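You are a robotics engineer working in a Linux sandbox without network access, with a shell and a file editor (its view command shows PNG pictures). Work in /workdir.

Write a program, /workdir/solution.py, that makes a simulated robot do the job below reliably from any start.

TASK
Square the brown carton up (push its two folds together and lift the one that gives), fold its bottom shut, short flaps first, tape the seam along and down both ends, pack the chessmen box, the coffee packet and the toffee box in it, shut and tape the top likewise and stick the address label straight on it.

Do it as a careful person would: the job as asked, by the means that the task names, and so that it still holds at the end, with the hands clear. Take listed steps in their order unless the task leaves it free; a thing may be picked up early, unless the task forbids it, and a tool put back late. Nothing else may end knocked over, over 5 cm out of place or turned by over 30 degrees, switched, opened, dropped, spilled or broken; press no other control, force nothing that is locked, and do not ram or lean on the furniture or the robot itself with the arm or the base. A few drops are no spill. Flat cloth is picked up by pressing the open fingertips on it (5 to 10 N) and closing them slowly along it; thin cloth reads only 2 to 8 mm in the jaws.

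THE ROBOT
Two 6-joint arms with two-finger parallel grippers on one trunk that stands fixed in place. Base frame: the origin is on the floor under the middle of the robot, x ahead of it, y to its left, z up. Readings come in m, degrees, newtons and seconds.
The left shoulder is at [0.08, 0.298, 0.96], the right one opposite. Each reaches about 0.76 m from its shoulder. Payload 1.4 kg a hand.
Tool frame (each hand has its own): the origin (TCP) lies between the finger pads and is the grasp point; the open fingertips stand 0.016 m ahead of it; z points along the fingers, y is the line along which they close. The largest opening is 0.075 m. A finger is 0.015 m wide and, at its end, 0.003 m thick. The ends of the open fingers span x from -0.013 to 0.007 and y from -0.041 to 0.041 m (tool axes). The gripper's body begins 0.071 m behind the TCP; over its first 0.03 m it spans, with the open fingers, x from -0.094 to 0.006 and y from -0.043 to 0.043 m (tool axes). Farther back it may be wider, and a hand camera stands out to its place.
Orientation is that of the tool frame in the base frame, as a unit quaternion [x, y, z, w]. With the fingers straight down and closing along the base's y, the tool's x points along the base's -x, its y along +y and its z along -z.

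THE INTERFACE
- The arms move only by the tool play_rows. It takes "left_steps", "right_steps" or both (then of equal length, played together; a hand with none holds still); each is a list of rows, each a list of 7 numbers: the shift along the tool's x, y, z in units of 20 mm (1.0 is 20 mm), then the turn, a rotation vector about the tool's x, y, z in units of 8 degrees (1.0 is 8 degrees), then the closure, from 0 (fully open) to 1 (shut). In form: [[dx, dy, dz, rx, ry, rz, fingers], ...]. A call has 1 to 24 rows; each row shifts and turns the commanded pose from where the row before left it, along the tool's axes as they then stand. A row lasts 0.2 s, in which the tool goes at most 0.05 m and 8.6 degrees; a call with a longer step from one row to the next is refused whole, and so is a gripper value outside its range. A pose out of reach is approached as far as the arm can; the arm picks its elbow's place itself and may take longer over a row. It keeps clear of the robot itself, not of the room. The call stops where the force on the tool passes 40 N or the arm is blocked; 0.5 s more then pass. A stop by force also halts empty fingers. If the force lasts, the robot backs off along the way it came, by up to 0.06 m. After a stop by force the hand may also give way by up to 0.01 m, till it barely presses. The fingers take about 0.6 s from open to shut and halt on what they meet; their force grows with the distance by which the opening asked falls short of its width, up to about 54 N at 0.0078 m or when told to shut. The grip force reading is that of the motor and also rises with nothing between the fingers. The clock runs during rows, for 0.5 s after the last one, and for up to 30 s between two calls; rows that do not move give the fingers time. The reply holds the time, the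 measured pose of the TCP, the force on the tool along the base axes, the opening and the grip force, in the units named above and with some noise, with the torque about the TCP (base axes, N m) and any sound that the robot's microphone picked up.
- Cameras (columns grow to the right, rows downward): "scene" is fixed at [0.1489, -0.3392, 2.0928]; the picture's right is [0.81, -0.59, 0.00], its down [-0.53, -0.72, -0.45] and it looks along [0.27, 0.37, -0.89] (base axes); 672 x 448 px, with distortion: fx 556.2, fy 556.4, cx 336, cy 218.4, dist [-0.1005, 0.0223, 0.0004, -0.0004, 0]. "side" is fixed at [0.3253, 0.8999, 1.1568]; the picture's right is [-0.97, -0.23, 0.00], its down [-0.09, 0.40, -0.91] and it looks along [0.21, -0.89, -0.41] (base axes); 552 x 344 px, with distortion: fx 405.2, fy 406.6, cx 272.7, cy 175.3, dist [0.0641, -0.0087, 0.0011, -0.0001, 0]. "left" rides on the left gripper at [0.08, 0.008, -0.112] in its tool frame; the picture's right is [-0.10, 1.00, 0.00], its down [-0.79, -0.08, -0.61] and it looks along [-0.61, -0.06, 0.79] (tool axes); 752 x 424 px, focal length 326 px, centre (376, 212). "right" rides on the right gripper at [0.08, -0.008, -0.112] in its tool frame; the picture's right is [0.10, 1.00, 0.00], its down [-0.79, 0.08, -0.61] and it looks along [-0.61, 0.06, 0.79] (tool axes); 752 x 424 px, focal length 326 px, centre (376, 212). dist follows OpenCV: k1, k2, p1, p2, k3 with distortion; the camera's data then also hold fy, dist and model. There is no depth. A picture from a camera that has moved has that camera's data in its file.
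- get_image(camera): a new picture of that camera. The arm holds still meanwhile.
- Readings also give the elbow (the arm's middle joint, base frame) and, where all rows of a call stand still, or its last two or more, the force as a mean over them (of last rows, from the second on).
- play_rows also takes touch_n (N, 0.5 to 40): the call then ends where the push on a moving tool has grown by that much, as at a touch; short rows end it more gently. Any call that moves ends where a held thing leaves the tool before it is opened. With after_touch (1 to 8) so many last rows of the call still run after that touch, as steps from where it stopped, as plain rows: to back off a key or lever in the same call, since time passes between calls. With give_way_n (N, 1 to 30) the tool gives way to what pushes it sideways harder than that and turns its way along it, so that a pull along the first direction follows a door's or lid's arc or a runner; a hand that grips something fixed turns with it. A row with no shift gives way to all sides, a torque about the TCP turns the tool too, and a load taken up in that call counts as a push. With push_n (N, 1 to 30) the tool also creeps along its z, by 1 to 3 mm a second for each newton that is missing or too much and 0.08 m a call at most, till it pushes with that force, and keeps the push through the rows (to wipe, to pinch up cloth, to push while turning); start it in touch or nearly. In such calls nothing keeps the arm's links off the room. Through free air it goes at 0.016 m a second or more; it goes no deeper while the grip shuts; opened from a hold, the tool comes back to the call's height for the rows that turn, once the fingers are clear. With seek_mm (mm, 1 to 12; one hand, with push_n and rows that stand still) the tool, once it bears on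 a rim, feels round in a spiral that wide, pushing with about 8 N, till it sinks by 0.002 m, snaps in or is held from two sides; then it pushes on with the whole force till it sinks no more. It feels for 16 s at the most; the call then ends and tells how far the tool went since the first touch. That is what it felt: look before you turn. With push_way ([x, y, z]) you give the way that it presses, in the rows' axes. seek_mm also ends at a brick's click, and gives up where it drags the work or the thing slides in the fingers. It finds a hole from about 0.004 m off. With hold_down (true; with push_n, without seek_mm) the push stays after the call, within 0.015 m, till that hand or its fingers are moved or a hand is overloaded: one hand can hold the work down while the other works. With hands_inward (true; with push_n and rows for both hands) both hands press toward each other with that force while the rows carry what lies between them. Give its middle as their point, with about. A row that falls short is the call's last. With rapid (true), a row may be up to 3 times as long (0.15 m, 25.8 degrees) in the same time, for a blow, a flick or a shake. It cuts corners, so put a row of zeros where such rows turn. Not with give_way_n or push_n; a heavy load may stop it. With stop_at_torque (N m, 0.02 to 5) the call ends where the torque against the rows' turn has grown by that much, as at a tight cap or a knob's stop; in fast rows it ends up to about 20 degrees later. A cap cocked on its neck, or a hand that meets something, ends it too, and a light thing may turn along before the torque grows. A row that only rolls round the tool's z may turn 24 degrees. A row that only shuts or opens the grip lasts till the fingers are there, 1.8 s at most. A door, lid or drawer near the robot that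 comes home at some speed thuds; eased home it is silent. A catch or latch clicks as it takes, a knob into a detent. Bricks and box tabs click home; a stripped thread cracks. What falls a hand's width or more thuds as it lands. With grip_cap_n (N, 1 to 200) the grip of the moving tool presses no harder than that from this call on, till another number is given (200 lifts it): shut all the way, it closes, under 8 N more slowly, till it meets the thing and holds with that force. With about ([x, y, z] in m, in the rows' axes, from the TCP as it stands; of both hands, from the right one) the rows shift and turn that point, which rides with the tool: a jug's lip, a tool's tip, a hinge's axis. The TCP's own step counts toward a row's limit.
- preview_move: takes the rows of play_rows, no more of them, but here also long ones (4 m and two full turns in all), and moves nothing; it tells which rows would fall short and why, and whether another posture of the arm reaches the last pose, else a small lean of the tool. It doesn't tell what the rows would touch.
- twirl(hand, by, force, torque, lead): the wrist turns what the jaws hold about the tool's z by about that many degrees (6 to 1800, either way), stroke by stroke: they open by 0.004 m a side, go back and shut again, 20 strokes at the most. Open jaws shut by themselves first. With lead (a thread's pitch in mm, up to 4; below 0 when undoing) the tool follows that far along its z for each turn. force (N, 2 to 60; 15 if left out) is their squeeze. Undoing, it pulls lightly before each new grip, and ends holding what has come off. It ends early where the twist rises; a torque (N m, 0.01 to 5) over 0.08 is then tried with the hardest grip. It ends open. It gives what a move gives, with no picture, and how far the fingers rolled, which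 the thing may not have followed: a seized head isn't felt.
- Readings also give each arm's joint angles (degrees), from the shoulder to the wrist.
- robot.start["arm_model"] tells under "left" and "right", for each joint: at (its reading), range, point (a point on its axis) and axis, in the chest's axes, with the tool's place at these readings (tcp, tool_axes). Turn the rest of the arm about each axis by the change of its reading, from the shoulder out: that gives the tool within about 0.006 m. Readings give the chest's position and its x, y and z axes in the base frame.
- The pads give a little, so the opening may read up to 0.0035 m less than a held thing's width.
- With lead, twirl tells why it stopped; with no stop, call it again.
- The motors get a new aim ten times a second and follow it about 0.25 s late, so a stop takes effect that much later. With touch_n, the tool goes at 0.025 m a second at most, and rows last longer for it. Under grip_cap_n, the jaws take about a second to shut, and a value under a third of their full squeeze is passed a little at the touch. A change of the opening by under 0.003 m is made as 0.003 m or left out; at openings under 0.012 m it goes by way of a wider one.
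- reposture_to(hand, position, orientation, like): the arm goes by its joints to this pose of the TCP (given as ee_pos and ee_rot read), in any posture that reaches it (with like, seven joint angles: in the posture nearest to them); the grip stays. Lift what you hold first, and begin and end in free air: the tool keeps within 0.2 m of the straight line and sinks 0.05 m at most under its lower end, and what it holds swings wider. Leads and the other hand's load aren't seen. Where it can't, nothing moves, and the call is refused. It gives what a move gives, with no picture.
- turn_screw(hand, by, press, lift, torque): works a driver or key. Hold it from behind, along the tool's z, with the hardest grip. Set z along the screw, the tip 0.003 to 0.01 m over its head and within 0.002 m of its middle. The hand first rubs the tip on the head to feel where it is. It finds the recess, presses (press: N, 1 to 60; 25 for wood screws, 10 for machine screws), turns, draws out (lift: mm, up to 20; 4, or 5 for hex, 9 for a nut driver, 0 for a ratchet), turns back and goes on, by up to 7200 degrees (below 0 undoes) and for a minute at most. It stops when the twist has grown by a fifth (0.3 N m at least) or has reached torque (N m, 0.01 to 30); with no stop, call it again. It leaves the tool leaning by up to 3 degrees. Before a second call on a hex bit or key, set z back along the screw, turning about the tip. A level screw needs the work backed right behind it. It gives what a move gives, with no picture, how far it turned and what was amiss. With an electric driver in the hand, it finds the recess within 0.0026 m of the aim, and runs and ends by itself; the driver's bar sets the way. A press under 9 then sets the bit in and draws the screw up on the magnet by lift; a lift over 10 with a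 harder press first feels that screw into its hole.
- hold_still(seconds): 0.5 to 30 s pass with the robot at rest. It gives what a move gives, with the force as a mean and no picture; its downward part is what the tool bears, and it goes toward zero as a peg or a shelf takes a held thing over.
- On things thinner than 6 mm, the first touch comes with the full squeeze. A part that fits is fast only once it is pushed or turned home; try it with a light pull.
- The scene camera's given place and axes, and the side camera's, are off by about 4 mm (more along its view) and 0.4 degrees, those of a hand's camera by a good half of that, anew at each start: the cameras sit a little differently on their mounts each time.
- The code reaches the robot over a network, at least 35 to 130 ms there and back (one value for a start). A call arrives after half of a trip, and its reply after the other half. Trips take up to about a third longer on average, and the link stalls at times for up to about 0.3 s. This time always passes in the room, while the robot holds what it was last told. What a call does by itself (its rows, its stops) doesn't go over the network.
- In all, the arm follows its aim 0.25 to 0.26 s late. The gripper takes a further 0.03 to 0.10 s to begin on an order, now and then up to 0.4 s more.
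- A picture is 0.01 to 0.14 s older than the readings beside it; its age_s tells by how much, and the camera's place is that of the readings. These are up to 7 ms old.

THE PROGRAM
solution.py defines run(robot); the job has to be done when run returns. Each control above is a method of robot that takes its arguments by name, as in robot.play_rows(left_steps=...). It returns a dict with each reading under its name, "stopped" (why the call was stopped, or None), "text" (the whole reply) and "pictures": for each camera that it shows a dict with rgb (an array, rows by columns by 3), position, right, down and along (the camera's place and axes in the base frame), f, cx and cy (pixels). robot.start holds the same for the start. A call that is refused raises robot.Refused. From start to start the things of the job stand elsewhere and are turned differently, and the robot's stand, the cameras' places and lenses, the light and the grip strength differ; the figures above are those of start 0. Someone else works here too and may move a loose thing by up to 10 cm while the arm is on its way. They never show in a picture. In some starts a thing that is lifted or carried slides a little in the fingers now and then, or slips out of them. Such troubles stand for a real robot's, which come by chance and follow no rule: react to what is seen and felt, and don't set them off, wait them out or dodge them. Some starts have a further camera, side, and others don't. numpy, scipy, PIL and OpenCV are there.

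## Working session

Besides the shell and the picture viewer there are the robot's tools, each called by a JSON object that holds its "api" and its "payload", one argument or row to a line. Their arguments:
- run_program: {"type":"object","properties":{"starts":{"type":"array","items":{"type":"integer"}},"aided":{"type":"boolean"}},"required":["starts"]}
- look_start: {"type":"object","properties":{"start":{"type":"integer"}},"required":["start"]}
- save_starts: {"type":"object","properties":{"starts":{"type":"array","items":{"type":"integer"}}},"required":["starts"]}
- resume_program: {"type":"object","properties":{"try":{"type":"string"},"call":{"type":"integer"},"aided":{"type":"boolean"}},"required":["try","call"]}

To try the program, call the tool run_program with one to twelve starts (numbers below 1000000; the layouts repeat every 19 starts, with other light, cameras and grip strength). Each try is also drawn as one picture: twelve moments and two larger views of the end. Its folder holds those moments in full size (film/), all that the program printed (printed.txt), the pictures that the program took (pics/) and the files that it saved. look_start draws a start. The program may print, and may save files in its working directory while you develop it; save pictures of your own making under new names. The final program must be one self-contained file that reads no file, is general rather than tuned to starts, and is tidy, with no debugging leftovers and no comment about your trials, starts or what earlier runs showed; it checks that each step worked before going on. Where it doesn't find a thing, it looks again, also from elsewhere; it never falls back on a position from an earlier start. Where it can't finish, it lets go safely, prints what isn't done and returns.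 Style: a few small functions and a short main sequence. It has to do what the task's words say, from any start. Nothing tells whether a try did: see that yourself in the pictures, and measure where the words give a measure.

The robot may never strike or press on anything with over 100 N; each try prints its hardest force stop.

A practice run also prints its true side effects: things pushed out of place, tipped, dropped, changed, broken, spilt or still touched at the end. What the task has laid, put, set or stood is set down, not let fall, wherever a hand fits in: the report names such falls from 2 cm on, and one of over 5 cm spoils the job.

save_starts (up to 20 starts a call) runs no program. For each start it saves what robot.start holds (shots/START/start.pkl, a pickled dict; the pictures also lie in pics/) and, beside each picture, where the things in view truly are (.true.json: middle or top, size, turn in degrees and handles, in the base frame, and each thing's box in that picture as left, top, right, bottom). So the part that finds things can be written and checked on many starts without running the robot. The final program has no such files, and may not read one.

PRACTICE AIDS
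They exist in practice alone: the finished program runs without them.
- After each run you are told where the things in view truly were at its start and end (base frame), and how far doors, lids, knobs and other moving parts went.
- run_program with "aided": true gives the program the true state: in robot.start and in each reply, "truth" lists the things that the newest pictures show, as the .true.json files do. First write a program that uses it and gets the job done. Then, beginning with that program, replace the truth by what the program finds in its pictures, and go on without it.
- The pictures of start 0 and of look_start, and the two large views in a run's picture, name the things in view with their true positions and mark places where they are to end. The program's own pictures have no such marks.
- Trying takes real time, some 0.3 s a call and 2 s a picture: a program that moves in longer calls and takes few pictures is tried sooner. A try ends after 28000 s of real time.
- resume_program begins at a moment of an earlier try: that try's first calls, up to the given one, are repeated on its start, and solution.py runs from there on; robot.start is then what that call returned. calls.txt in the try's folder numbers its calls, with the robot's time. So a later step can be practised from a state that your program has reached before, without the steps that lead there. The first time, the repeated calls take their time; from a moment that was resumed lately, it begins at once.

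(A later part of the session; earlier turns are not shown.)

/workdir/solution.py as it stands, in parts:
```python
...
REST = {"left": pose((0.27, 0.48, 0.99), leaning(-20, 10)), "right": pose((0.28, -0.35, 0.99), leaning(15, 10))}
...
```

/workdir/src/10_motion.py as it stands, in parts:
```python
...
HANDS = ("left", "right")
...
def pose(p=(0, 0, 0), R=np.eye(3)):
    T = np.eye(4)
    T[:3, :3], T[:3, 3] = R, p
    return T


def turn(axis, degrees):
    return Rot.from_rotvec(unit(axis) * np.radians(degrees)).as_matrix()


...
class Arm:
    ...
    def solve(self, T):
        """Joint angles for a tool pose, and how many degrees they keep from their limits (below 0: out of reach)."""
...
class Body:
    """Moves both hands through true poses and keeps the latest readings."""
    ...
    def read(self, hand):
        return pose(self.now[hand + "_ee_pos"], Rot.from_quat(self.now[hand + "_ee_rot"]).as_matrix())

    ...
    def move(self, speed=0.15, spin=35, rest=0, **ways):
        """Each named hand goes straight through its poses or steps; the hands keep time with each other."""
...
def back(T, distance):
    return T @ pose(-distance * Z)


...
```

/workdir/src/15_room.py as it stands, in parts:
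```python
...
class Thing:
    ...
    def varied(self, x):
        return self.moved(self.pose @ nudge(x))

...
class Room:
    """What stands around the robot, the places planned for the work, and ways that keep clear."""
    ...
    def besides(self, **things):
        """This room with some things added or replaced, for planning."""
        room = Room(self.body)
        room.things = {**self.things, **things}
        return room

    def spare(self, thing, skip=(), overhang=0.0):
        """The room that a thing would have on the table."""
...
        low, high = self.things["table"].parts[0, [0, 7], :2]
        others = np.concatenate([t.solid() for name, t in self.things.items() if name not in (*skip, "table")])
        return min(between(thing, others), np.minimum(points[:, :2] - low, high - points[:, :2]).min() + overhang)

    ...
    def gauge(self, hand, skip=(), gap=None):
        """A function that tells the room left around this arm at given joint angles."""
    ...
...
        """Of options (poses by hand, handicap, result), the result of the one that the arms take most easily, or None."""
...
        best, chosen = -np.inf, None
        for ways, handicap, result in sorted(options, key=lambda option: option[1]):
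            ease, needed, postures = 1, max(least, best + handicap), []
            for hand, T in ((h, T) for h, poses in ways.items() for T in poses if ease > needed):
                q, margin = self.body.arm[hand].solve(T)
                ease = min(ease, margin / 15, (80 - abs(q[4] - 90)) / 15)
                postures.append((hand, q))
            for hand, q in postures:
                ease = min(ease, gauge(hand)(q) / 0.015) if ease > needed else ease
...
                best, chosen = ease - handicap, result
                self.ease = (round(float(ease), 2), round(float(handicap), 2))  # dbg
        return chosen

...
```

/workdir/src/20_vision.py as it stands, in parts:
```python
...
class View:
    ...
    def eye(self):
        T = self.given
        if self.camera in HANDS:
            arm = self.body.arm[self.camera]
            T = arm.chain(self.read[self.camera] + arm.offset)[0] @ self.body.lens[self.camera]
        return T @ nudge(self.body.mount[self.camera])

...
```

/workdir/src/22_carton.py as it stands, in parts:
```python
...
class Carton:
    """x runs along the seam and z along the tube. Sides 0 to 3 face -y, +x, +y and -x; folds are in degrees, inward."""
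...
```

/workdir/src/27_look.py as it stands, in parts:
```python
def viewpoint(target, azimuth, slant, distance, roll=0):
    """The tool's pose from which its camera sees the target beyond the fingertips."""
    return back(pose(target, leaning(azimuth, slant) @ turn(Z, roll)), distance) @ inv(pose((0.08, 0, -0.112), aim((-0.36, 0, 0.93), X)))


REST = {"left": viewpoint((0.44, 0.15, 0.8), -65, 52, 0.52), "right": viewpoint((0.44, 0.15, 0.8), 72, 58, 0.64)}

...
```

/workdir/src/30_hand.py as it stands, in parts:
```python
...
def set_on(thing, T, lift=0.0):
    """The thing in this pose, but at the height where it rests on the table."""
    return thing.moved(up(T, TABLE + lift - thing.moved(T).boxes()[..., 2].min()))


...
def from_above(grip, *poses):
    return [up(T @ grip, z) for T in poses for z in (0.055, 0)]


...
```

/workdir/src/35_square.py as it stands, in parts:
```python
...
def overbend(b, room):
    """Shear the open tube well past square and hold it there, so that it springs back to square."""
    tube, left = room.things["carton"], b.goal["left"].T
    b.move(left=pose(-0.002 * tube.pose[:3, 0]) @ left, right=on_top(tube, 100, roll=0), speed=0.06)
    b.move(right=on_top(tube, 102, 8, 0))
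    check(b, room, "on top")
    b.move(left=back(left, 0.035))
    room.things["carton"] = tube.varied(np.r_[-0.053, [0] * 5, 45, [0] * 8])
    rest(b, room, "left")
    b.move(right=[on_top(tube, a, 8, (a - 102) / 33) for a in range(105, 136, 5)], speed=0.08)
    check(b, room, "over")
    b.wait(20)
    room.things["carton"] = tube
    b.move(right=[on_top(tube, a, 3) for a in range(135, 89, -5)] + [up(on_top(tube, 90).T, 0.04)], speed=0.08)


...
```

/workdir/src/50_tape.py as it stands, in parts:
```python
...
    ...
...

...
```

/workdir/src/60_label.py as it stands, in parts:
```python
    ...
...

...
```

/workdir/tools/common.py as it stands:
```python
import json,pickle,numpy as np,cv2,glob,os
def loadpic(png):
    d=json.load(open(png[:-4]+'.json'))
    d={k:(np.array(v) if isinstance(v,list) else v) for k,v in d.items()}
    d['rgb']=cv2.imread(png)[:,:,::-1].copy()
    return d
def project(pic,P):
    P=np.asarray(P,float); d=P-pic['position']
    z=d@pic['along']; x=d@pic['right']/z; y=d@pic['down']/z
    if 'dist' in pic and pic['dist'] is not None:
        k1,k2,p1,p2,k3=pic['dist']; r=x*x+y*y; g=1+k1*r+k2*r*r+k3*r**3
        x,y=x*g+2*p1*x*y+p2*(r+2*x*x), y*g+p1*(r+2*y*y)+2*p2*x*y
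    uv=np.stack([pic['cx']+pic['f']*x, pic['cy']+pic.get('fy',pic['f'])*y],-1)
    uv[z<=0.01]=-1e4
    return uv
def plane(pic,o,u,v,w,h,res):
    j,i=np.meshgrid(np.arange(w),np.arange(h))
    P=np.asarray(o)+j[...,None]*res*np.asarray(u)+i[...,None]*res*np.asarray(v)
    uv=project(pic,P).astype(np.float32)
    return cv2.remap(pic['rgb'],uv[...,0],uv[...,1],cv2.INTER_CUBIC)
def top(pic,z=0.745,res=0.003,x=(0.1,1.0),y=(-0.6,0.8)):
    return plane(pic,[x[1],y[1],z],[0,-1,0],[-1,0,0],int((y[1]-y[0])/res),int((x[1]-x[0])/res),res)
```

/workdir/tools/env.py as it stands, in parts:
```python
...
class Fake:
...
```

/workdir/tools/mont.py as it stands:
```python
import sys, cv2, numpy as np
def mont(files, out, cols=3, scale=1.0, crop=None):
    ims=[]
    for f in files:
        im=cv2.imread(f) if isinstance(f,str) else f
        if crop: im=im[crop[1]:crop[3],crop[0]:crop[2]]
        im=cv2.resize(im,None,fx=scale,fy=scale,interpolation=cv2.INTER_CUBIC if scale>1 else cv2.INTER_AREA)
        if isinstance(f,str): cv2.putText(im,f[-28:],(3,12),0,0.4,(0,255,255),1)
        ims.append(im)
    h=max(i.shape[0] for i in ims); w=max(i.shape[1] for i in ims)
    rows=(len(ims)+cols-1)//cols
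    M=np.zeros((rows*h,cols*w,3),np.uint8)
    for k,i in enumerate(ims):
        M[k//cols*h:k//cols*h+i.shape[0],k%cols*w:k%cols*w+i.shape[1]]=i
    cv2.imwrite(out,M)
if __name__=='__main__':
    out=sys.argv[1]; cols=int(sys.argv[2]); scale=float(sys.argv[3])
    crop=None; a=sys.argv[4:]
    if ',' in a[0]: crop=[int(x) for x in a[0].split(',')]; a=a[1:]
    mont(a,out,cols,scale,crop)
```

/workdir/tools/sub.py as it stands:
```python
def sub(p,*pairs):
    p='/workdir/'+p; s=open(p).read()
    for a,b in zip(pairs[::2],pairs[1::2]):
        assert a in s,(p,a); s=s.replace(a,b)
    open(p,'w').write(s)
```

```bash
    axle, end = np.array([0, 0.035, -0.008]), (LONG / 2 + CARD + 0.002 + away) * X
    return (Step(T @ tip(axle + end, leaning(-90, 70, -26)), -force * T[:3, 0]),
            Step(tip(at(T, axle - end), aim(Z, T[:3, 0]) @ turn(X, 40 * T[2, 2] - 15) @ leaning(0, 53)), force * T[:3, 0]))


def lay(b, room):
    """Take the standing carton between both hands and roll it onto its side: the left one drives, the right one is the pivot."""
    b.closure.update(left=1, right=1)
    for hand, step in zip(HANDS, at_ends(room.things["carton"].pose, away=0.025)):
        room.travel(hand, step.T, keep=0.02, rest=1)
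    carton = confirm(b, room, "carton")
    goal = set_on(carton, room.places["lying"].pose @ spun(X, 90))
    b.pair([at_ends(carton.pose, away=0.02), at_ends(carton.pose), at_ends(carton.pose, 10)], speed=0.04)
    check(b, room, "squeezed")
    room.things["carton"] = goal.renamed(LYING)
    b.pair([at_ends(T, 10) for T in low_way(carton, goal.pose, 0.03)], speed=0.1, spin=30)
    check(b, room, "turned")
    b.pair([at_ends(goal.pose, 10), at_ends(goal.pose), at_ends(goal.pose, away=0.025)], speed=0.04)
    rest(b, room, "left")
    find(b, room, "carton")
E
cat > src/45_fold.py <<'E'


def pusher(carton, side, fold, along, R, finger=0.0, out=0.058):
    """A fingertip that pushes on the outside of a flap; R is in the carton's axes."""
    flap = carton.flap(side, fold)
    T = tip(at(flap, (along, -CARD - 0.003, out)), carton.pose[:3, :3] @ R, (0.002, finger, TIP - 0.002))
    return Step(T, (6, 4)[side % 2] * ramp(fold, -1, 10) * flap[:3, 1])


def on_far_flap(carton, fold):
    R = leaning(0, np.interp(fold, (0, 90, 160), (0, 15, 25)), np.interp(fold, (30, 90), (-28, -8)))
    return pusher(carton, 1, fold, np.interp(fold, (50, 90), (-0.04, -0.005)), R)


def astride(carton, fold):
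    """The right hand, open around its long flap, with the inner finger on the near short flap."""
    return pusher(carton, 3, fold, 0.065, HOLD[:3, :3], out=0.05)


def holder(carton, along, aside=0.0):
    """The right hand's pose with a fingertip on each shut flap."""
    return carton.pose @ tip((along, aside, TOP), leaning(52, 57), (0.007, 0, TIP))


def fold_far(b, room):
    """The left hand starts the far short flap in its jaws and then creases it so far in that it stays level."""
    c = room.things["carton"]
    upright, aside = c.flap(0, 0) @ HOLD, c.flap(0, -12) @ HOLD
    if c.over[1] < 15:
        way = [c.flap(1, a) @ on_flap(-0.005, 0.053, 38, 1) for a in range(0, 51, 10)]
        b.closure["left"] = 0.3
        room.travel("left", back(way[0], 0.05), keep=0.02)
        b.move(left=way[0], speed=0.08)
        clamp(b, "left", CARD)
        b.move(left=way, right=[blend(upright, aside, s) for s in np.linspace(0, 1, 6)], spin=25)
        c.over[1] = 25
        b.move(left=way[3], right=upright)
        b.grip("left", 0.6, 2)
        b.move(left=back(way[3], 0.05), speed=0.1)
    b.closure["left"] = 1
    folds = np.linspace(0, 160 if c.under[0] < 45 else 150, 17)
    way = [on_far_flap(c, a) for a in folds]
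    room.travel("left", way[0].T, keep=0.02)
    c.over[1] = 88
    b.move(left=way, right=[blend(upright, aside, ramp(a, 80, 120)) for a in folds], speed=0.07)
    check(b, room, "flap 1")
    b.wait(10)
    b.move(left=[way[-3].T, way[-6].T, back(way[-7].T, 0.1)], right=[aside, upright], speed=0.1)


def fold_near(b, room):
    """The left hand creases the near short flap; the right one holds it down until the left long flap lies over it."""
    c = room.things["carton"]
    way = [pusher(c, 3, a, -0.025, leaning(-90, np.interp(a, (30, 90), (45, 27)), np.interp(a, (30, 90), (0, -20)))) for a in range(-20, 101, 10)]
    room.travel("left", up(way[0].T, 0.03), keep=0.02)
    c.over[3] = 55
    b.move(left=way, speed=0.07)
    check(b, room, "flap 3")
    b.move(left=back(way[-3].T, 0.1))
    way = [pusher(c, 2, a, 0.075, leaning(-90, 50)) for a in range(-20, 91, 10)]
    room.travel("left", way[0].T, keep=0.02)
    b.closure["right"] = 0.63
    b.move(right=c.flap(0, 0) @ pose(0.012 * Y) @ HOLD, speed=0.03)
    b.move(right=[up(astride(c, 20).T, 0.01), astride(c, 20).T, astride(c, 40).T] + [astride(c, a) for a in range(60, 101, 10)], speed=0.08)
    check(b, room, "astride")
    down, inward, c.over[2:] = astride(c, 100), c.pose[:3, 1], (50, 80)
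    b.move(left=way, right=[Step(down.T, down.wrench[:3] - 0.7 * (s.wrench[:3] @ inward) * inward) for s in way], speed=0.07)
    check(b, room, "flap 2")
    b.move(left=[s.T for s in way[:4:-1]], speed=0.1)


def fold_long(b, room):
    """The left hand presses its long flap down, the right one folds the other and then holds both."""
    c = room.things["carton"]
    way = [pusher(c, 2, a, -0.085, leaning(-95, 55)).T for a in range(30, 91, 15)]
    b.closure["left"] = 1
    room.travel("left", way[0], keep=0.01)
    c.over[1:] = 90
    b.move(left=way + [Step(way[-1], -15 * Z)], speed=0.1)
    check(b, room, "again")
    if c.over[0] < 15:
        way = [c.flap(0, a) @ on_flap(-0.055, 0.053, -58, -1) for a in range(0, 51, 10)]
        b.move(right=[c.flap(0, 0) @ pose(0.012 * Y * (b.closure["right"] < 1)) @ HOLD, way[0]], speed=0.08)
        clamp(b, "right", CARD)
        b.move(right=way, spin=25)
        c.over[0] = 26
        b.move(right=way[3])
        b.grip("right", 0.6, 2)
        b.move(right=pose(0.04 * c.flap(0, 30)[:3, 2]) @ way[3])
    way = [pusher(c, 0, a, np.interp(a, (40, 90), (0.06, 0.07)), leaning(np.interp(a, (20, 90), (25, 52)), 57), finger=-0.039) for a in range(0, 91, 15)]
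    b.closure["right"] = 0
    room.travel("right", up(way[0].T, 0.03), keep=0.008)
    c.over[0] = 90
    b.move(right=way + [Step(holder(c, 0.04), -18 * Z)], speed=0.07)
    b.move(left=back(b.goal["left"].T, 0.08))
    check(b, room, "shut")


def fold(b, room):
    """Fold the standing carton's upper end shut, short flaps first. The right hand stays on it."""
    if room.things["carton"].over.max() < 15:
        bring(b, room, "work")
    if room.things["carton"].over[0] < 15:
        hold(b, room)
    if room.things["carton"].over[2] < 30:
        fold_far(b, room)
        fold_near(b, room)
    fold_long(b, room)
E
cat > src/50_tape.py <<'E'


END = LONG / 2 + CARD + RADIUS
TAPING = gun_grip(10)


def roller(carton, grip, x, z, slope, force=(0, 0, 0)):
    """The gun's roller on the line of the seam, at a height over the shut flaps."""
    return Step(carton.pose @ gun_at((x, 0, z + TOP), X, slope) @ grip, carton.pose[:3, :3] @ force, at(inv(grip), ROLLER))


def move_gun(b, room, places, then=lambda T: [], fits=None):
    """The left hand lays the gun on one of these places, from where it can go on to the poses then(place)."""
    gun = room.things["gun"]
    grips = [gun_grip(lean, -1) for lean in (35, 25, 45, 15)]
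    options = [({"left": from_above(grip, T, gun.pose) + then(T)}, 0.2 * effort(T, gun.pose) + 0.05 * k, (grip, T)) for T in places for k, grip in enumerate(grips)]
    grip, T = require(room.choose(options, ("gun", "fingers"), 0.055, fits and (lambda option: fits(gun.moved(option[1])))), "the tape gun can't be moved")
    pick(b, room, "left", "gun", grip)
    put(b, room, "left", T)
    find(b, room, "gun")


def park_gun(b, room):
    """Lay the gun out of the carton's way and so that the left hand can take it for taping."""
    def clear(gun, margin=0.02):
        return room.besides(**room.places).spare(gun, ("gun",), 0.03 + margin) > margin

    gun = room.things["gun"]
    if not (clear(gun, 0) and room.choose([({"left": from_above(TAPING, gun.pose)}, 0, True)], ("gun", "fingers"), 0.055)):
        places = [T @ MODELS["gun"].pose for T in grid(range(20, 45, 3), range(48, 79, 3), range(-70, 1, 10))]
        move_gun(b, room, places, partial(from_above, TAPING), clear)


def tape(b, room):
    """The left hand draws the gun up the near end, along the seam and down the far end; the right hand holds the carton."""
    pick(b, room, "left", "gun", TAPING)
    room.travel("left", roller(room.things["carton"], TAPING, -END - 0.025, -0.02, 84).T, keep=0.02, rest=1)
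    c, b.heard = confirm(b, room, "carton"), ""

    def draw(*way, **pace):
        b.move(left=[roller(c, TAPING, *point) for point in way], **{"speed": 0.03, **pace})
        rolled(b, c, TAPING)  # dbg

    draw((-END - 0.02, -0.046, 84), (-END, -0.046, 84), (-END, -0.046, 84, 6 * X), rest=3)
    draw((-END, -0.008, 84, 5.5 * X))
    draw((-END, -0.002, 84, 2 * X), (0.005 - END, RADIUS, 80, X), (-0.1, RADIUS, 72, 0.5 * X), (-0.1, RADIUS, 72, -12 * Z))
    b.move(right=[b.goal["right"].T, up(b.goal["right"].T, 0.02), up(holder(c, -0.04, -0.16), 0.03)], speed=0.1)
    draw((-0.03, RADIUS, 62, (0.5, 0, -12)), (0.09, RADIUS, 50, (0.5, 0, -12)), speed=0.04)
    require("rip" in b.heard, "no tape comes off the roll")
    b.move(right=[up(holder(c, -0.02), 0.03), holder(c, -0.02), Step(holder(c, -0.02), -18 * Z)], speed=0.1)
    draw((0.108, RADIUS, 48, -6 * Z), (0.115, RADIUS, 47), (END + 0.012, RADIUS, 45), (END + 0.012, -0.025, 40))
    draw((END, -0.025, 40), (END, -0.025, 40, -6 * X), (END, -0.052, 40, -6 * X))
    draw((END, -0.052, 55, -6 * X))
    draw((END + 0.005, -0.052, 55), (END + 0.04, -0.04, 55))
    require("snap" in b.heard, "the tape isn't cut")
    b.move(right=[b.goal["right"].T, up(b.goal["right"].T, 0.04)])
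    rest(b, room, "right")
    put(b, room, "left", room.things["gun"].pose)
E
cat > src/55_goods.py <<'E'


def brick_grip(good, azimuth, lean, along=0.0, tilt=0):
    """The tool's pose in a good's frame, with the jaws across its width."""
    return spun(Z, azimuth) @ pose((along, 0, good.size[2] / 2 - 0.006 - 0.00015 * max(lean, 0)), turn(X, tilt) @ leaning(0, lean))


def grips_on(room, name):
    """The hands and grips, with handicaps, that can take a good where it lies."""
    good = room.things[name]
    grips = [(hand, brick_grip(good, azimuth, lean, -end * (good.size[0] / 2 - 0.025), tilt), 0.4 * end + lean / 400 + abs(tilt) / 30)
             for hand, azimuth, lean, end, tilt in product(HANDS, (0, 180), range(0, 51, 10), (0, 1), (0, -10, 10))]
    grips = [g for g in grips if room.body.arm[g[0]].solve(good.pose @ g[1])[1] > 3]
    return [(hand, grip, cost) for hand, grip, cost in grips if room.choose([({hand: from_above(grip, good.pose)}, 0, True)], (name,), 0.075)]


def packing_grip(room, name, good):
    """Which way round the left hand can take a good with upright fingers, or None."""
    return room.choose([({"left": from_above(brick_grip(good, a, -10, 0.008), good.pose)}, 0, a) for a in (0, 180)], (name,), 0.075, least=0.3)


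def shift(b, room, name, places, wanted):
    """Put a good on one of these places where it is as wanted."""
    good = room.things[name]
    places = sorted((up(T, good.pose[2, 3]) for T in places), key=partial(effort, good.pose))
    places = islice((T for T in places if room.spare(good.moved(T), (name,), 0.015) > 0.03 and wanted(good.moved(T))), 60)
    grips = sorted(grips_on(room, name), key=lambda g: g[2])[:24]
    options = [({hand: from_above(grip, T, good.pose)}, cost + 0.2 * effort(T, good.pose), (hand, grip, T))
               for place in places for T in (place, place @ spun(Z, 180)) for hand, grip, cost in grips]
    hand, grip, T = require(room.choose(options, (name,), 0.075), f"there is no place for the {name}")
    pick(b, room, hand, name, grip)
    put(b, room, hand, T)
    find(b, room, name)
    rest(b, room, hand)


def fetch(b, room, name):
    """Draw a good that no hand can grip nearer, with a fingertip on its top."""
    good, options = room.things[name], []
    for T in (T @ good.pose for T in grid(range(-24, 0, 2), range(-16, 17, 2), [0])):
        for hand, along in product(HANDS, (0, -0.025, 0.025)):
            spot = (along, 0, good.size[2] / 2)
            far = np.linalg.norm((at(good.pose, spot) - b.arm[hand].base)[:2])
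            options.append((effort(T, good.pose) + 5 * max(far, 0.68) + 2 * abs(along), hand, spot, T))
    least = min(0.005, room.spare(good, (name,)) - 0.003)
    for _, hand, spot, T in sorted(options, key=lambda option: option[0]):
        if (room.spare(good.moved(T), (name,)) > 0.025 and all(room.spare(good.moved(blend(good.pose, T, s)), (name,)) > least for s in (0.25, 0.5, 0.75))
                and len(grips_on(room.besides(**{name: good.moved(T)}), name)) > 4
                and room.choose(pressers(hand, [at(good.pose, spot), at(T, spot)]), ("fingers", name), 0)):
            return drag(b, room, name, T, {hand: spot}, 5)
    raise Trouble(f"the {name} is out of reach")


def lowered(carton, good, across, floor):
    """The left hand's pose with a good inside the open carton."""
    return carton.pose @ pose((-0.02, across, floor + good.size[2] / 2 + 0.08 * abs(across) - RIM[1]), turn(X, 200 * across)) @ brick_grip(good, 0, -10, 0.008)


def stow(b, room, name):
    """Set a good down in the open carton: two side by side, the third on top of them."""
    good = room.things[name]
    across, floor = (0.034, -0.034, 0)[len(room.packed)], max(room.packed) if len(room.packed) == 2 else 0
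    pick(b, room, "left", name, brick_grip(good, packing_grip(room, name, good), -10, 0.008))
    room.travel("left", lowered(room.things["carton"], good, 0, 0.19), keep=0.02, speed=0.15, rest=1)
    inside = partial(lowered, confirm(b, room, "carton"), good)
    b.move(left=[inside(0, 0.18), inside(0, 0.075), inside(across, 0.055)], speed=0.08)
    b.move(left=inside(across, floor), speed=0.05)
    check(b, room, "down")
    let_go(b, room, "left", good.size[1] + 0.007)
    room.packed.append(room.things.pop(name).size[2])
    b.move(left=[inside(across, floor + 0.03), inside(0, floor + 0.05), inside(0, 0.18)], speed=0.08)


def gather(b, room):
    """Slide the open carton aside and draw the goods within reach."""
    bring(b, room, "packing")
    rest(b, room, "right")
    for name in sorted((name for name in GOODS if name in room.things), key=lambda name: room.things[name].pose[0, 3]):
        for _ in range(3):
            if len(grips_on(room, name)) < 2:
                fetch(b, room, name)


def pack(b, room, name):
    def handy(good):
        return packing_grip(room, name, good) is not None

    while name in room.things:
        gather(b, room)
        if not handy(room.things[name]):
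            shift(b, room, name, grid(range(26, 55, 2), range(-6, 31, 2), range(0, 180, 20)), lambda good: handy(good) and handy(good.moved(pose((0.01, -0.01, 0)) @ good.pose)))
        require(handy(room.things[name]), f"the {name} doesn't lie where it was put")
        stow(b, room, name)
E
cat > src/60_label.py <<'E'


CORNER = np.array([-0.057, 0.038, 0])
STUCK = pose((0, 0.033, TOP))


def pinch(label, azimuth, pitch, depth, gap):
    """The left hand with its lower finger under the corner of the label that stands out from the feeder."""
    return label.pose @ tip(CORNER, turn(Z, azimuth) @ turn(Y, pitch) @ aim(X, -Y), (-0.002, gap / 2, TIP - depth))


def label_grip(azimuth):
    return tip(CORNER, turn(Z, azimuth - 6) @ aim(X, -Y), (-0.002, 0, TIP - 0.014))


def offered(T, grip, x, z, slope=10):
    """The left hand's pose with the label sloping down toward the top of a carton in the pose T."""
    return T @ STUCK @ pose((x + CORNER[0], 0, z), turn(Y, slope)) @ pose(-CORNER[0] * X) @ grip


def wiper(T, azimuth, x, y=0.0, z=0.0):
    return T @ STUCK @ tip((x, y, z), leaning(azimuth, 50), (0.007, 0, TIP))


def labelling_place(room):
    """A pose of the shut carton, and the angles of the hands, at which the label can be taken and wiped on."""
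    carton, label, options = room.things["carton"], room.things["label"], []
    goals = [carton.pose] + [pose(carton.pose[:3, 3]) @ T for T in grid((-2, 0, 2, 4), (-2, 0, 2, 4), range(-15, 46, 6))]
    for azimuth, pitch, wiping in product(range(-110, -49, 10), (35, 42, 50), (50, 70, 90)):
        taking = [pinch(label, azimuth, pitch, depth, 0.024) for depth in (-0.02, 0.015)]
        left = [offered(np.eye(4), label_grip(azimuth), 0, z) for z in (0.06, 0.01)]
        right = [wiper(np.eye(4), wiping, *p) for p in ((0.02, -0.08, 0.03), (0.025,), (-0.04,))]
        options += [(dict(left=[*(T @ left), *taking], right=T @ right), 0.3 * effort(T, carton.pose) + 0.3 * (T is not carton.pose) + abs(pitch - 42) / 100 + abs(azimuth + 70) / 200 - wiping / 400,
                     (T, azimuth, pitch, wiping)) for T in goals]

    def fits(option):
        later = room.besides(carton=carton.moved(option[0]))
        return later.spare(later.things["carton"], ("carton",), 0.04) > 0.005 and later.choose([({"left": [pinch(label, *option[1:3], -0.02, 0.024)]}, 0, True)], ("fingers",), 0.03)

    return require(room.choose(options, ("carton", "fingers"), 0.03, fits), "there is no room to stick the label on")


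def take_label(b, room, azimuth, pitch):
    b.closure["left"] = 0.6
    room.travel("left", pinch(room.things["label"], azimuth, pitch, -0.02, 0.024), keep=0.015, rest=2)
    hand = partial(pinch, confirm(b, room, "label"), azimuth, pitch)
    b.move(left=[hand(-0.015, 0.024), hand(0.015, 0.022)], speed=0.03)
    b.closure["left"] = 1
    b.move(left=hand(0.015, 0.012), rest=1)
    room.held["left"] = ("label", label_grip(azimuth))
    b.move(left=up(hand(0.015, 0.012), 0.11), speed=0.08)


def stick_label(b, room, wiping):
    """Lay the label down, hold it with the right fingertips while the left hand lets go, and wipe it flat."""
    grip = room.held["left"][1]
    room.travel("left", offered(room.things["carton"].pose, grip, 0.014, 0.06), keep=0.045, rest=2)
    T = confirm(b, room, "carton").pose
    b.closure["right"] = 0.6
    room.travel("right", wiper(T, wiping, 0.02, -0.08, 0.03))
    check(b, room, "hover")
    b.move(left=[offered(T, grip, 0.007, 0.04), offered(T, grip, 0.002, 0.02), offered(T, grip, 0, 0.01, 8)], speed=0.03)
    b.move(right=[wiper(T, wiping, 0.025, z=0.02), wiper(T, wiping, 0.025), Step(wiper(T, wiping, 0.025), -8 * Z)], speed=0.06, rest=2)
    let_go(b, room, "left", 0.019)
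    room.things["label"] = room.things["label"].moved(T @ STUCK)
    for distance, z, pitch, speed in ((0.04, 0.012, 12, 0.02), (0.07, 0.06, 20, 0.1)):
        b.move(left=back(offered(T, grip, 0, z, 8), distance - TIP) @ spun(X, -pitch) @ pose(-TIP * Z), speed=speed)
    rest(b, room, "left")
    b.move(right=[Step(wiper(T, wiping, -0.04), -8 * Z), wiper(T, wiping, -0.04), wiper(T, wiping, -0.02, -0.08, 0.04)], speed=0.04)
    rest(b, room, "right")
    check(b, room, "wiped")


def address(b, room):
    for _ in range(3):
        T, azimuth, pitch, wiping = labelling_place(room)
        carton = room.things["carton"]
        print("label", T[:2, 3], heading(T), azimuth, pitch, wiping, room.ease)  # dbg
        if T is carton.pose:
            take_label(b, room, azimuth, pitch)
            return stick_label(b, room, wiping)
        way = np.sign(heading(T) - heading(carton.pose))
        drag(b, room, "carton", T @ spun(Z, 6 * way), dict(left=(-0.08 * way, 0.084, 0.01), right=(0.08 * way, -0.084, 0.01)), 0)
    raise Trouble("the carton doesn't turn")
E
cat > src/70_places.py <<'E'


def reserve(room, name, ideal, spans, poses, skip, yaws=(0,), overhang=0.05):
    """Choose a place near the ideal one where this footprint has room and the hands reach these poses(place)."""
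    ways = poses(np.eye(4))
    places = [pose(ideal[:3, 3]) @ T @ pose(R=ideal[:3, :3]) for T in grid(range(-5, 11), range(-7, 14), yaws)]
    options = [({h: T @ w for h, w in ways.items()}, effort(T, ideal), footprint(T, *spans)) for T in places]
    room.places[name] = require(room.choose(options, skip, 0.075, lambda place: room.spare(place, skip, overhang) > 0.01), f"there is no {name} place")
    print("place", name, room.places[name].pose[:2, 3], round(heading(room.places[name].pose)), room.ease)  # dbg
    return room.places[name].pose


def working_poses(T):
    ways = dict(left=[], right=[])
    for c in (set_on(Carton(T), T), set_on(Carton(T, under=SHUT), T)):
        ways["left"] += [on_far_flap(c, 0).T, roller(c, TAPING, -END - 0.025, -0.02, 84).T, roller(c, TAPING, -0.1, RADIUS, 72).T, roller(c, TAPING, END + 0.04, -0.04, 55).T,
                         roller(c, TAPING, END + 0.012, RADIUS, 45).T]
        ways["right"] += [astride(c, 100).T, holder(c, 0.04), holder(c, -0.02), up(holder(c, -0.04, -0.16), 0.03)]
    return ways


def lying_poses(T):
    lying = set_on(Carton(T), T @ spun(X, 90))
    left, right = at_ends(lying.pose, away=0.025)
    return dict(left=[left.T], right=[right.T, *scoop(lying.renamed(turn(Z, -90) @ LYING))])


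def packing_poses(T):
    c = set_on(Carton(T, under=SHUT), T)
    return dict(left=[lowered(c, GOODS["chessmen box"], *p) for p in ((0, 0.19), (0.034, 0), (-0.034, 0))], right=[c.flap(0) @ HOLD])


def plan_places(b, room):
    """Decide where the carton is squared, shut, laid on its side and packed."""
    loose = ("carton", "gun", *(name for name in GOODS if grips_on(room, name)))
    work = reserve(room, "work", pose((0.4, 0.13, 0), turn(Z, 48)), [((-0.12, 0.12), (-0.085, 0.085)), ((-0.175, 0.175), (-0.03, 0.03))], working_poses, loose, (0, -4))
    reserve(room, "lying", pose(work[:3, 3] + (0.04, -0.02, -TABLE), turn(Z, 103)), [((-0.14, 0.14), (-0.07, 0.13))], lying_poses, loose, (-6, 0, 6, 12), 0.1)
    reserve(room, "packing", pose((-0.02, 0.13, -TABLE)) @ work, [((-0.12, 0.12), (-0.085, 0.085))], packing_poses, loose)
    T, shift, room.places["flat"] = squaring_place(room, loose)
    print("flat", T[:2, 3], round(heading(T) + 90), shift, T is room.things["carton"].pose, room.ease)  # dbg
    room.home = room.things["gun"].pose


def make_room(b, room):
    """Clear the carton's places, and move goods from where it would later stand in the way of the hands."""
    def aside(good, margin=0.025):
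        later = room.besides(**{"carton": set_on(Carton(np.eye(4), under=SHUT), room.places["packing"].pose), name: good})
        return min(between(good, place.solid()) for place in room.places.values()) > margin and len(grips_on(later, name)) > 1

    park_gun(b, room)
    for name in GOODS:
        if name in room.things and grips_on(room, name) and not aside(room.things[name], 0.005):
            shift(b, room, name, grid(range(24, 65, 4), range(-44, 77, 4), range(0, 180, 30)), aside)
E
cat > src/80_main.py <<'E'


def review(b, room):
    """With the hands drawn back, see where everything is now."""
    rest(b, room, *HANDS)
    views = look(b)
    for name in [name for name in room.things if name in MODELS]:
        if not locate(room, name, views, [room.things[name]]) and name == "carton":
            find(b, room, name)


def recover(b, room):
    """Set down what the hands hold, and draw them back."""
    for hand in HANDS:
        if hand in room.held and b.opening(hand) > 0.01:
            put(b, room, hand, room.things[room.held[hand][0]].pose)
        let_go(b, room, hand, max(b.opening(hand), 0.025))


def seal(b, room):
    fold(b, room)
    tape(b, room)


def put_gun_back(b, room):
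    move_gun(b, room, [room.home])


STEPS = [("find the things", survey), ("plan the work", plan_places), ("make room", make_room), ("square the carton", square), ("stand it up", stand),
         ("shut and tape the bottom", seal), ("lay the carton on its side", lay), ("stand it on its bottom", stand),
         *((f"pack the {name}", partial(pack, name=name)) for name in GOODS),
         ("shut and tape the top", seal), ("stick the label on", address), ("put the tape gun back", put_gun_back)]


def work(b, room, first=0, last=99):
    for k, (text, step) in list(enumerate(STEPS))[first:last + 1]:
        mark(b, room, k, text)
        if k > 2:
            review(b, room)
        step(b, room)
    rest(b, room, *HANDS)


def run(robot):
    b = Body(robot)
    work(b, Room(b))
E
python3 - <<'E'
import sys; sys.path.insert(0,'/workdir/tools')
from sub import sub
sub('src/10_motion.py','combinations, product','combinations, islice, product',
'''    def swing(self''','''    def pair(self, steps, **pace):
        """Both hands go through steps that are given side by side."""
        self.move(**dict(zip(HANDS, map(list, zip(*steps)))), **pace)

    def swing(self''')
s=open('/workdir/src/10_motion.py').read(); i=s.index('    def settle'); j=s.index('    def wait'); open('/workdir/src/10_motion.py','w').write(s[:i]+s[j:])
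sub('src/15_room.py','''        self.body, self.things, self.places, self.held = body, {}, {}, {h: np.zeros((0, 4)) for h in HANDS}''',
'''        self.body, self.things, self.places, self.held, self.packed, self.home = body, {}, {}, {}, [], None''',
'''        points = (LATTICE @ thing.solid()).reshape(-1, 3)
        low, high''','''        points = thing.solid().reshape(-1, 3)
        low, high''',
'''min(distances(points, others).min(), np''','''min(between(thing, others), np''',
'''class Thing:''','''def between(thing, boxes):
    """The distance between a thing and some boxes."""
    return min(distances((LATTICE @ a).reshape(-1, 3), b).min() for a, b in ((thing.solid(), boxes), (boxes, thing.solid())))


class Thing:''',
'''        return np.vstack([centres, at(arm.chain(q)[0], self.held[hand][:, :3])]), np.r_[radii, self.held[hand][:, 3]]''',
'''        if hand in self.held:
            name, grip = self.held[hand]
            centres = np.vstack([centres, *at(arm.chain(q)[0] @ inv(grip), LATTICE[::4] @ self.things[name].parts)])
        return centres, np.pad(radii, (0, len(centres) - len(radii)))''',
'''        boxes = np.concatenate([thing.boxes() for name, thing in self.things.items() if name not in skip])''',
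'''        skip = (*skip, *(name for name, _ in self.held.values()))
        boxes = np.concatenate([thing.boxes() for name, thing in self.things.items() if name not in skip])''',
'''def choose(self, options, skip=(), gap=None, least=0.15):''','''def choose(self, options, skip, gap, fits=None, least=0.15):''',
'''        gauges = {h: self.gauge(h, (*skip, *HANDS), gap) for h in HANDS}
''','''        gauge = lru_cache(partial(self.gauge, skip=(*skip, *HANDS), gap=gap))
''','gauges[hand](q)','gauge(hand)(q)',
'''            if ease > needed:
                best''','''            if ease > needed and (not fits or fits(result)):
                best''')
sub('src/25_gun.py','MODELS = {"carton": Carton(pose((0, 0, TABLE + 0.0063), aim(-X, -Y)), 2)','LYING = aim(-X, -Y)\nMODELS = {"carton": Carton(pose((0, 0, TABLE + 0.0063), LYING), 2)')
sub('src/27_look.py','''def viewpoint(target, azimuth, slant, distance, roll=0):
    """The tool's pose from which its camera sees the target beyond the fingertips."""
    return back(pose(target, leaning(azimuth, slant) @ turn(Z, roll)), distance) @ inv(pose((0.08, 0, -0.112), aim((-0.36, 0, 0.93), X)))''','''def viewpoint(target, azimuth, slant, distance, roll=0):
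    """The tool's pose from which its camera sees the target beyond the fingertips."""
    return back(pose(target, leaning(azimuth, slant) @ turn(Z, roll)), distance) @ inv(pose((0.08, 0, -0.112), aim((-0.36, 0, 0.93), X)))''',
'''arm.solve(back(pose(target, leaning(azimuth, slant) @ turn(Z, roll)), distance) @ inv(SIGHT))''','''arm.solve(viewpoint(target, azimuth, slant, distance, roll))''')
sub('src/90_debug.py','''work(b, room, STEPS[state["k"] if state else 0:globals().get("LAST", 99) + 1])''','''work(b, room, state["k"] if state else 0, globals().get("LAST", 99))''',
'''class Logged:''','''def rolled(b, c, grip):
    if not hasattr(b, "dry"):
        P = at(inv(c.pose) @ b.tool("left") @ inv(grip), ROLLER) - TOP * Z
        print(f"  roller #{b.robot.n}", (P * 1000).round().astype(int), (b.force("left") @ c.pose[:3, :3]).round().astype(int), f"o={b.opening('left') * 1000:.1f}", b.now.get("heard", "")[:40])
        for k in globals().get("CAMS", ()):
            b.picture(k)


class Logged:''')
E
cat > tools/dry.py <<'E'
"""dry.py LAYOUTS [first last] [-v]: runs the steps on a phantom robot."""
exec(open('/workdir/tools/env.py').read())
import time,io,contextlib
VERB='-v' in sys.argv; A=[a for a in sys.argv[1:] if a[0]!='-']
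def phantom(s):
    b,room=world(s); b.now=dict(b.now); Q={}
    def setp(h,T): Q[h]=b.arm[h].solve(T)[0]; b.goal[h]=Step(T)
    for h in HANDS: setp(h,REST[h])
    b.joints=lambda h:Q[h]; b.opening=lambda h:room.things[room.held[h][0]].size[1]*(room.held[h][0]!='label') if h in room.held else 0.075*(1-b.closure[h])
    b.wait=lambda s:None; b.W={}; b.rows=0
    def note(k,v,where):
        if v<b.W.get(k,(99,))[0]: b.W[k]=(v,where)
    def play(tracks,**o):
        st=[f for f in traceback.extract_stack() if '/src/' in f.filename and not any(x in f.filename for x in('10_','15_','80_'))]; where='/'.join(f'{f.name}:{f.lineno}' for f in st[-2:])
        G={h:room.gauge(h,('carton','fingers',*HANDS,*[n for n in room.things if n in MODELS and st and st[-1].name in('pick','put','clamp','let_go')])) for h in tracks}
        for steps in zip(*tracks.values()):
            b.rows+=1
            for h,s_ in zip(tracks,steps):
                b.arm[h].order(s_.T,s_.wrench); Q[h],m=b.arm[h].solve(s_.T); note('m'+h[0],m,where); b.goal[h]=s_
            for h in tracks:
                if h not in room.held or st[-1].name not in('pick','put'): note('room',G[h](Q[h])*1000,h[0]+' '+where)
            (c1,r1),(c2,r2)=(room.shape(h,Q[h]) for h in HANDS); note('arms',(cdist(c1,c2)-r1[:,None]-r2).min()*1000,where)
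        b.heard+='rip snap'
    b.play=play; b.dry=lambda tag:None
    return b,room
look=lambda b:[]
locate=lambda room,name,views,guesses,roam=0:room.things.__setitem__(name,guesses[0]) or True
def clamp(b,hand,width,force=0): b.grip(hand,1,6)
_put=put
def put(b,room,hand,T):
    print('  put',hand,room.held[hand][0],room.things[room.held[hand][0]].pose[:2,3].round(2),'->',T[:2,3].round(2),round(heading(T)),room.ease); _put(b,room,hand,T)
_drag=drag
def drag(b,room,name,goal,spots,force):
    print('  drag',*spots,name,room.things[name].pose[:2,3].round(2),round(heading(room.things[name].pose)),'->',goal[:2,3].round(2),round(heading(goal))); _drag(b,room,name,goal,spots,force)
if __name__=='__main__':
  for s in map(int,A[0].split(',')):
    b,room=phantom(s); print('#### layout',s)
    for k,(text,step) in list(enumerate(STEPS))[1:int(A[1])+1 if len(A)>1 else 99]:
        b.W={}; t=time.time(); err_=None
        try: review(b,room); step(b,room)
        except Trouble as e: err_=str(e)+' @ '+'/'.join(f'{f.name}:{f.lineno}' for f in traceback.extract_tb(sys.exc_info()[2]) if '/src/' in f.filename)
        bad={k_:(round(v),w) for k_,(v,w) in b.W.items() if VERB or v<dict(arms=22,room=5).get(k_,3)}
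        if bad or err_ or VERB or time.time()-t>8: print(f' {k} {text[:14]} {time.time()-t:.0f}s',*[f'{k_}={v}({w})' for k_,(v,w) in bad.items()],'!! '+err_ if err_ else '')
        if err_: break
    print('  rows',b.rows)
E
python3 tools/dry.py 16 -v
```

```text
#### layout 16
 1 plan the work 0s !! a pose is out of reach @ review:5/rest:14/travel:160/swing:219/order:123
  rows 1
```

```bash
cd /workdir && cat > tools/r1.py <<'E'
exec(open('/workdir/tools/env.py').read())
b=Body(Fake(16)); room=Room(b); room.things=dict(c=set_on(Carton(np.eye(4)),pose((0.4,0.16,0),turn(Z,48))),p=set_on(Carton(np.eye(4),under=SHUT),pose((0.38,0.29,0),turn(Z,48))))
for h,azs in (('left',range(-100,-39,10)),('right',range(50,101,10))):
    print(h,b.arm[h].solve(REST[h])); g=room.gauge(h,HANDS,0.075)
    for az in azs:
        out=[]
        for sl in (40,46,52,58,64):
            ok=[d for d in range(36,70,2) for q,m in [b.arm[h].solve(viewpoint((0.44,0.15,0.8),az,sl,d/100))] if m>12 and g(q)>0.05 and abs(q[4]-90)<62]
            out.append(f'{sl}:{ok[0]}-{ok[-1]}' if ok else f'{sl}:  -  ')
        print('  ',az,*out)
E
python3 tools/r1.py
```

```text
left (array([-32.022 ,   6.5019,  78.3172,  99.3554,  59.4175, -98.1638]), np.float64(-11.355426780789259))
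   -100 40:  -   46:  -   52:  -   58:  -   64:  -  
   -90 40:  -   46:  -   52:  -   58:  -   64:  -  
   -80 40:  -   46:  -   52:  -   58:  -   64:  -  
   -70 40:  -   46:  -   52:  -   58:  -   64:  -  
   -60 40:  -   46:  -   52:42-42 58:44-44 64:  -  
   -50 40:  -   46:42-44 52:40-44 58:44-46 64:46-46
   -40 40:  -   46:42-44 52:40-46 58:44-46 64:46-46
right (array([ -0.6681,  -6.8907,  85.4932,  88.8166,  55.0863, -68.6974]), np.float64(-0.8165896624319373))
   50 40:  -   46:44-50 52:42-58 58:40-64 64:38-66
   60 40:  -   46:42-50 52:42-58 58:40-62 64:38-64
   70 40:  -   46:44-46 52:42-54 58:40-58 64:38-60
   80 40:  -   46:  -   52:42-50 58:40-54 64:38-58
   90 40:  -   46:  -   52:40-42 58:40-48 64:38-50
   100 40:  -   46:  -   52:  -   58:38-38 64:36-42
```

```bash
cd /workdir && cat > tools/r1.py <<'E'
exec(open('/workdir/tools/env.py').read())
b=Body(Fake(16)); room=Room(b); room.things=dict(c=set_on(Carton(np.eye(4)),pose((0.4,0.16,0),turn(Z,48))),p=set_on(Carton(np.eye(4),under=SHUT),pose((0.38,0.29,0),turn(Z,48))))
for h,azs in (('left',range(-100,-59,10)),('right',range(60,91,10))):
    print(h); g=room.gauge(h,HANDS,0.075)
    for az in azs:
        out=[]
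        for sl in (46,52,58,64):
            ok=[(d,-abs(r),r) for d in range(36,70,2) for r in range(-90,91,15) for q,m in [b.arm[h].solve(viewpoint((0.44,0.15,0.8),az,sl,d/100,r))] if m>12 and g(q)>0.05 and abs(q[4]-90)<62]
            out.append(f'{sl}:{max(ok)[::2]}' if ok else f'{sl}:  -  ')
        print('  ',az,*out)
for s in range(19):
    p=Fake(s).start['pictures']; print(s,np.round(p['scene']['position'],2),np.round(p['side']['position'],2),end='\n' if s%2 else '   ')
E
python3 tools/r1.py
```

```text
left
   -100 46:  -   52:  -   58:  -   64:  -  
   -90 46:  -   52:  -   58:  -   64:  -  
   -80 46:  -   52:  -   58:  -   64:  -  
   -70 46:(44, 30) 52:  -   58:  -   64:  -  
   -60 46:(46, 30) 52:(46, 15) 58:(46, 15) 64:  -  
right
   60 46:(66, -90) 52:(66, -60) 58:(68, -45) 64:(66, -30)
   70 46:(68, -75) 52:(66, -60) 58:(66, -45) 64:(64, -30)
   80 46:(60, -60) 52:(62, -45) 58:(62, -30) 64:(60, -15)
   90 46:(56, -45) 52:(54, -30) 58:(56, -30) 64:(56, -15)
0 [ 0.15 -0.34  2.09] [0.33 0.9  1.16]   1 [0.64 0.   1.73] [-0.02  0.7   1.16]
2 [ 0.69 -0.13  1.78] [0.15 0.8  1.09]   3 [ 0.23 -0.12  1.79] [-0.31  0.85  1.38]
4 [ 0.12 -0.18  1.81] [-0.02  0.75  1.25]   5 [ 0.18 -0.12  1.83] [0.14 0.89 1.17]
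6 [ 0.18 -0.15  1.8 ] [0.08 0.86 1.06]   7 [ 0.16 -0.19  1.76] [0.03 0.78 1.17]
8 [ 0.69 -0.08  1.82] [-0.03  0.65  1.18]   9 [ 0.24 -0.14  1.78] [0.31 0.84 1.04]
10 [ 0.45 -0.12  1.88] [-0.04  0.83  1.25]   11 [ 0.34 -0.29  1.79] [0.19 0.83 1.18]
12 [ 0.27 -0.28  1.8 ] [0.13 0.8  1.26]   13 [ 0.09 -0.14  1.8 ] [0.   0.84 1.12]
14 [ 0.17 -0.07  1.77] [ 0.04 -1.19  1.16]   15 [ 0.24 -0.1   1.84] [0.13 0.81 1.07]
16 [0.75 0.02 2.13] [0.35 0.78 1.22]   17 [0.48 0.   1.86] [0.14 0.87 1.23]
18 [ 0.22 -0.23  1.77] [0.3  0.84 1.19]   
```

```bash
cd /workdir && python3 - <<'E'
import sys; sys.path.insert(0,'/workdir/tools')
from sub import sub
sub('src/27_look.py','-65, 52, 0.52)','-60, 52, 0.46, 15)','72, 58, 0.64)','72, 58, 0.6, -20)')
E
python3 tools/dry.py 16 -v
```

```text
#### layout 16
place work [0.4  0.11] 48 (1.0, 0.06)
place lying [0.44 0.09] 115 (1.0, 0.07)
place packing [0.34 0.22] 48 (0.65, 0.13)
flat [0.4221 0.1128] 0 0.08 True (0.97, 0.0)
 1 plan the work 0s ml=13(rest:14) mr=22(rest:14) 
  put left gun [0.42 0.41] -> [0.38 0.54] -40 (1.0, 0.14)
  put right toffee box [0.6  0.01] -> [ 0.64 -0.2 ] 60 (0.49, 0.23)
 2 make room 5s ml=13(rest:14) mr=9(shift:31/pick:47) room=40(r put:63/let_go:40) 
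  drag left right carton [0.42 0.11] -90 -> [0.4  0.12] -84
   travel left lacks 0.025
   travel left lacks 0.0125
   travel left lacks 0.005
 3 square the car 12s ml=13(rest:14) room=17(l square:86/open_up:58) mr=15(square:86/open_up:62) !! there is no free way for the left hand @ square:87/overbend:74/rest:14/travel:162
  rows 276
```

```bash
cd /workdir && python3 - <<'E'
import sys; sys.path.insert(0,'/workdir/tools')
from sub import sub
sub('src/15_room.py','''            if ease > needed and (not fits or fits(result)):
                best''','''            ease = min(ease, fits(result)) if fits and ease > needed else ease
            if ease > needed:
                best''',
'''the result of the one that the arms take most easily, or None."""''','''the result of the one that the arms take most easily, or None.

        An option's ease runs from 0 to 1; fits(result) may lower it."""''')
sub('src/35_square.py','''    b.move(left=back(left, 0.035))
    room.things["carton"] = tube.varied(np.r_[-0.053, [0] * 5, 45, [0] * 8])
''','''    b.move(left=[back(left, 0.03), pose(-0.03 * tube.pose[:3, 0]) @ back(left, 0.07)])
''')
sub('src/50_tape.py','''    def clear(gun, margin=0.02):
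        return room.besides(**room.places).spare(gun, ("gun",), 0.03 + margin) > margin

    gun = room.things["gun"]
    if not (clear(gun, 0) and room.choose([({"left": from_above(TAPING, gun.pose)}, 0, True)], ("gun", "fingers"), 0.055)):''','''    def clear(gun):
        return room.besides(**room.places).spare(gun, ("gun",), 0.09) / 0.08

    gun = room.things["gun"]
    if not room.choose([({"left": from_above(TAPING, gun.pose)}, 0, gun)], ("gun", "fingers"), 0.055, clear):''')
E
python3 tools/dry.py 16 -v
```

```text
#### layout 16
place work [0.4  0.11] 48 (1.0, 0.06)
place lying [0.44 0.09] 115 (1.0, 0.07)
place packing [0.34 0.22] 48 (0.65, 0.13)
flat [0.4221 0.1128] 0 0.08 True (0.97, 0.0)
 1 plan the work 0s ml=13(rest:14) mr=22(rest:14) 
  put left gun [0.42 0.41] -> [0.41 0.57] -40 (1.0, 0.16)
  put right toffee box [0.6  0.01] -> [ 0.64 -0.2 ] 60 (0.49, 0.23)
 2 make room 5s ml=13(rest:14) mr=9(shift:31/pick:47) room=40(r put:63/let_go:40) 
 3 square the car 0s ml=13(rest:14) room=20(l square:85/open_up:58) mr=22(rest:14) 
 4 stand it up 0s ml=13(rest:14) mr=15(stand:48) room=98(r stand:53) 
  put left gun [0.41 0.57] -> [0.41 0.57] -40 (0.97, 0.0)
 5 shut and tape  4s ml=3(fold:107/fold_near:55) mr=13(fold:104/hold:15) arms=19(tape:47) room=29(l fold:107/fold_near:61) 
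 6 lay the carton 0s ml=13(rest:14) room=-89(r lay:75) mr=18(lay:83) 
 7 stand it on it 0s ml=13(rest:14) mr=15(stand:48) room=73(r stand:53) 
  put right chessmen box [ 0.53 -0.23] -> [ 0.42 -0.06] 60 (1.0, 0.16)
 8 pack the chess 2s ml=10(pack:93/stow:64) mr=14(shift:32/put:59) room=7(l pack:93/stow:67) arms=90(pack:93/stow:64) 
  put right coffee packet [ 0.65 -0.32] -> [ 0.46 -0.06] 20 (0.92, 0.32)
 9 pack the coffe 1s ml=10(stow:63/pick:47) mr=16(shift:32/put:59) room=7(l pack:93/stow:67) arms=45(pack:93/stow:64) 
  put right toffee box [ 0.64 -0.2 ] -> [ 0.46 -0.02] 60 (0.41, 0.25)
 10 pack the toffe 1s ml=10(stow:63/pick:47) mr=22(rest:14) room=26(r put:63/let_go:40) 
  put left gun [0.41 0.57] -> [0.41 0.57] -40 (0.8, 0.0)
 11 shut and tape  2s ml=13(rest:14) mr=22(rest:14) arms=19(tape:47) room=28(l fold:107/fold_near:61) 
label [0.44 0.09] -9.0 -50 42 90 (0.39, 0.32)
  drag left right carton [0.4  0.11] 48 -> [0.44 0.09] -15
label [0.48 0.07] -9.0 -50 42 90 (0.66, 0.23)
  drag left right carton [0.44 0.09] -15 -> [0.48 0.07] -3
label [0.52 0.05] -9.0 -50 42 90 (0.92, 0.23)
  drag left right carton [0.48 0.07] -3 -> [0.52 0.05] -15
 12 stick the labe 2s ml=13(rest:14) room=76(l rest:14) mr=22(rest:14) !! the carton doesn't turn @ address:84
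  rows 2530
```

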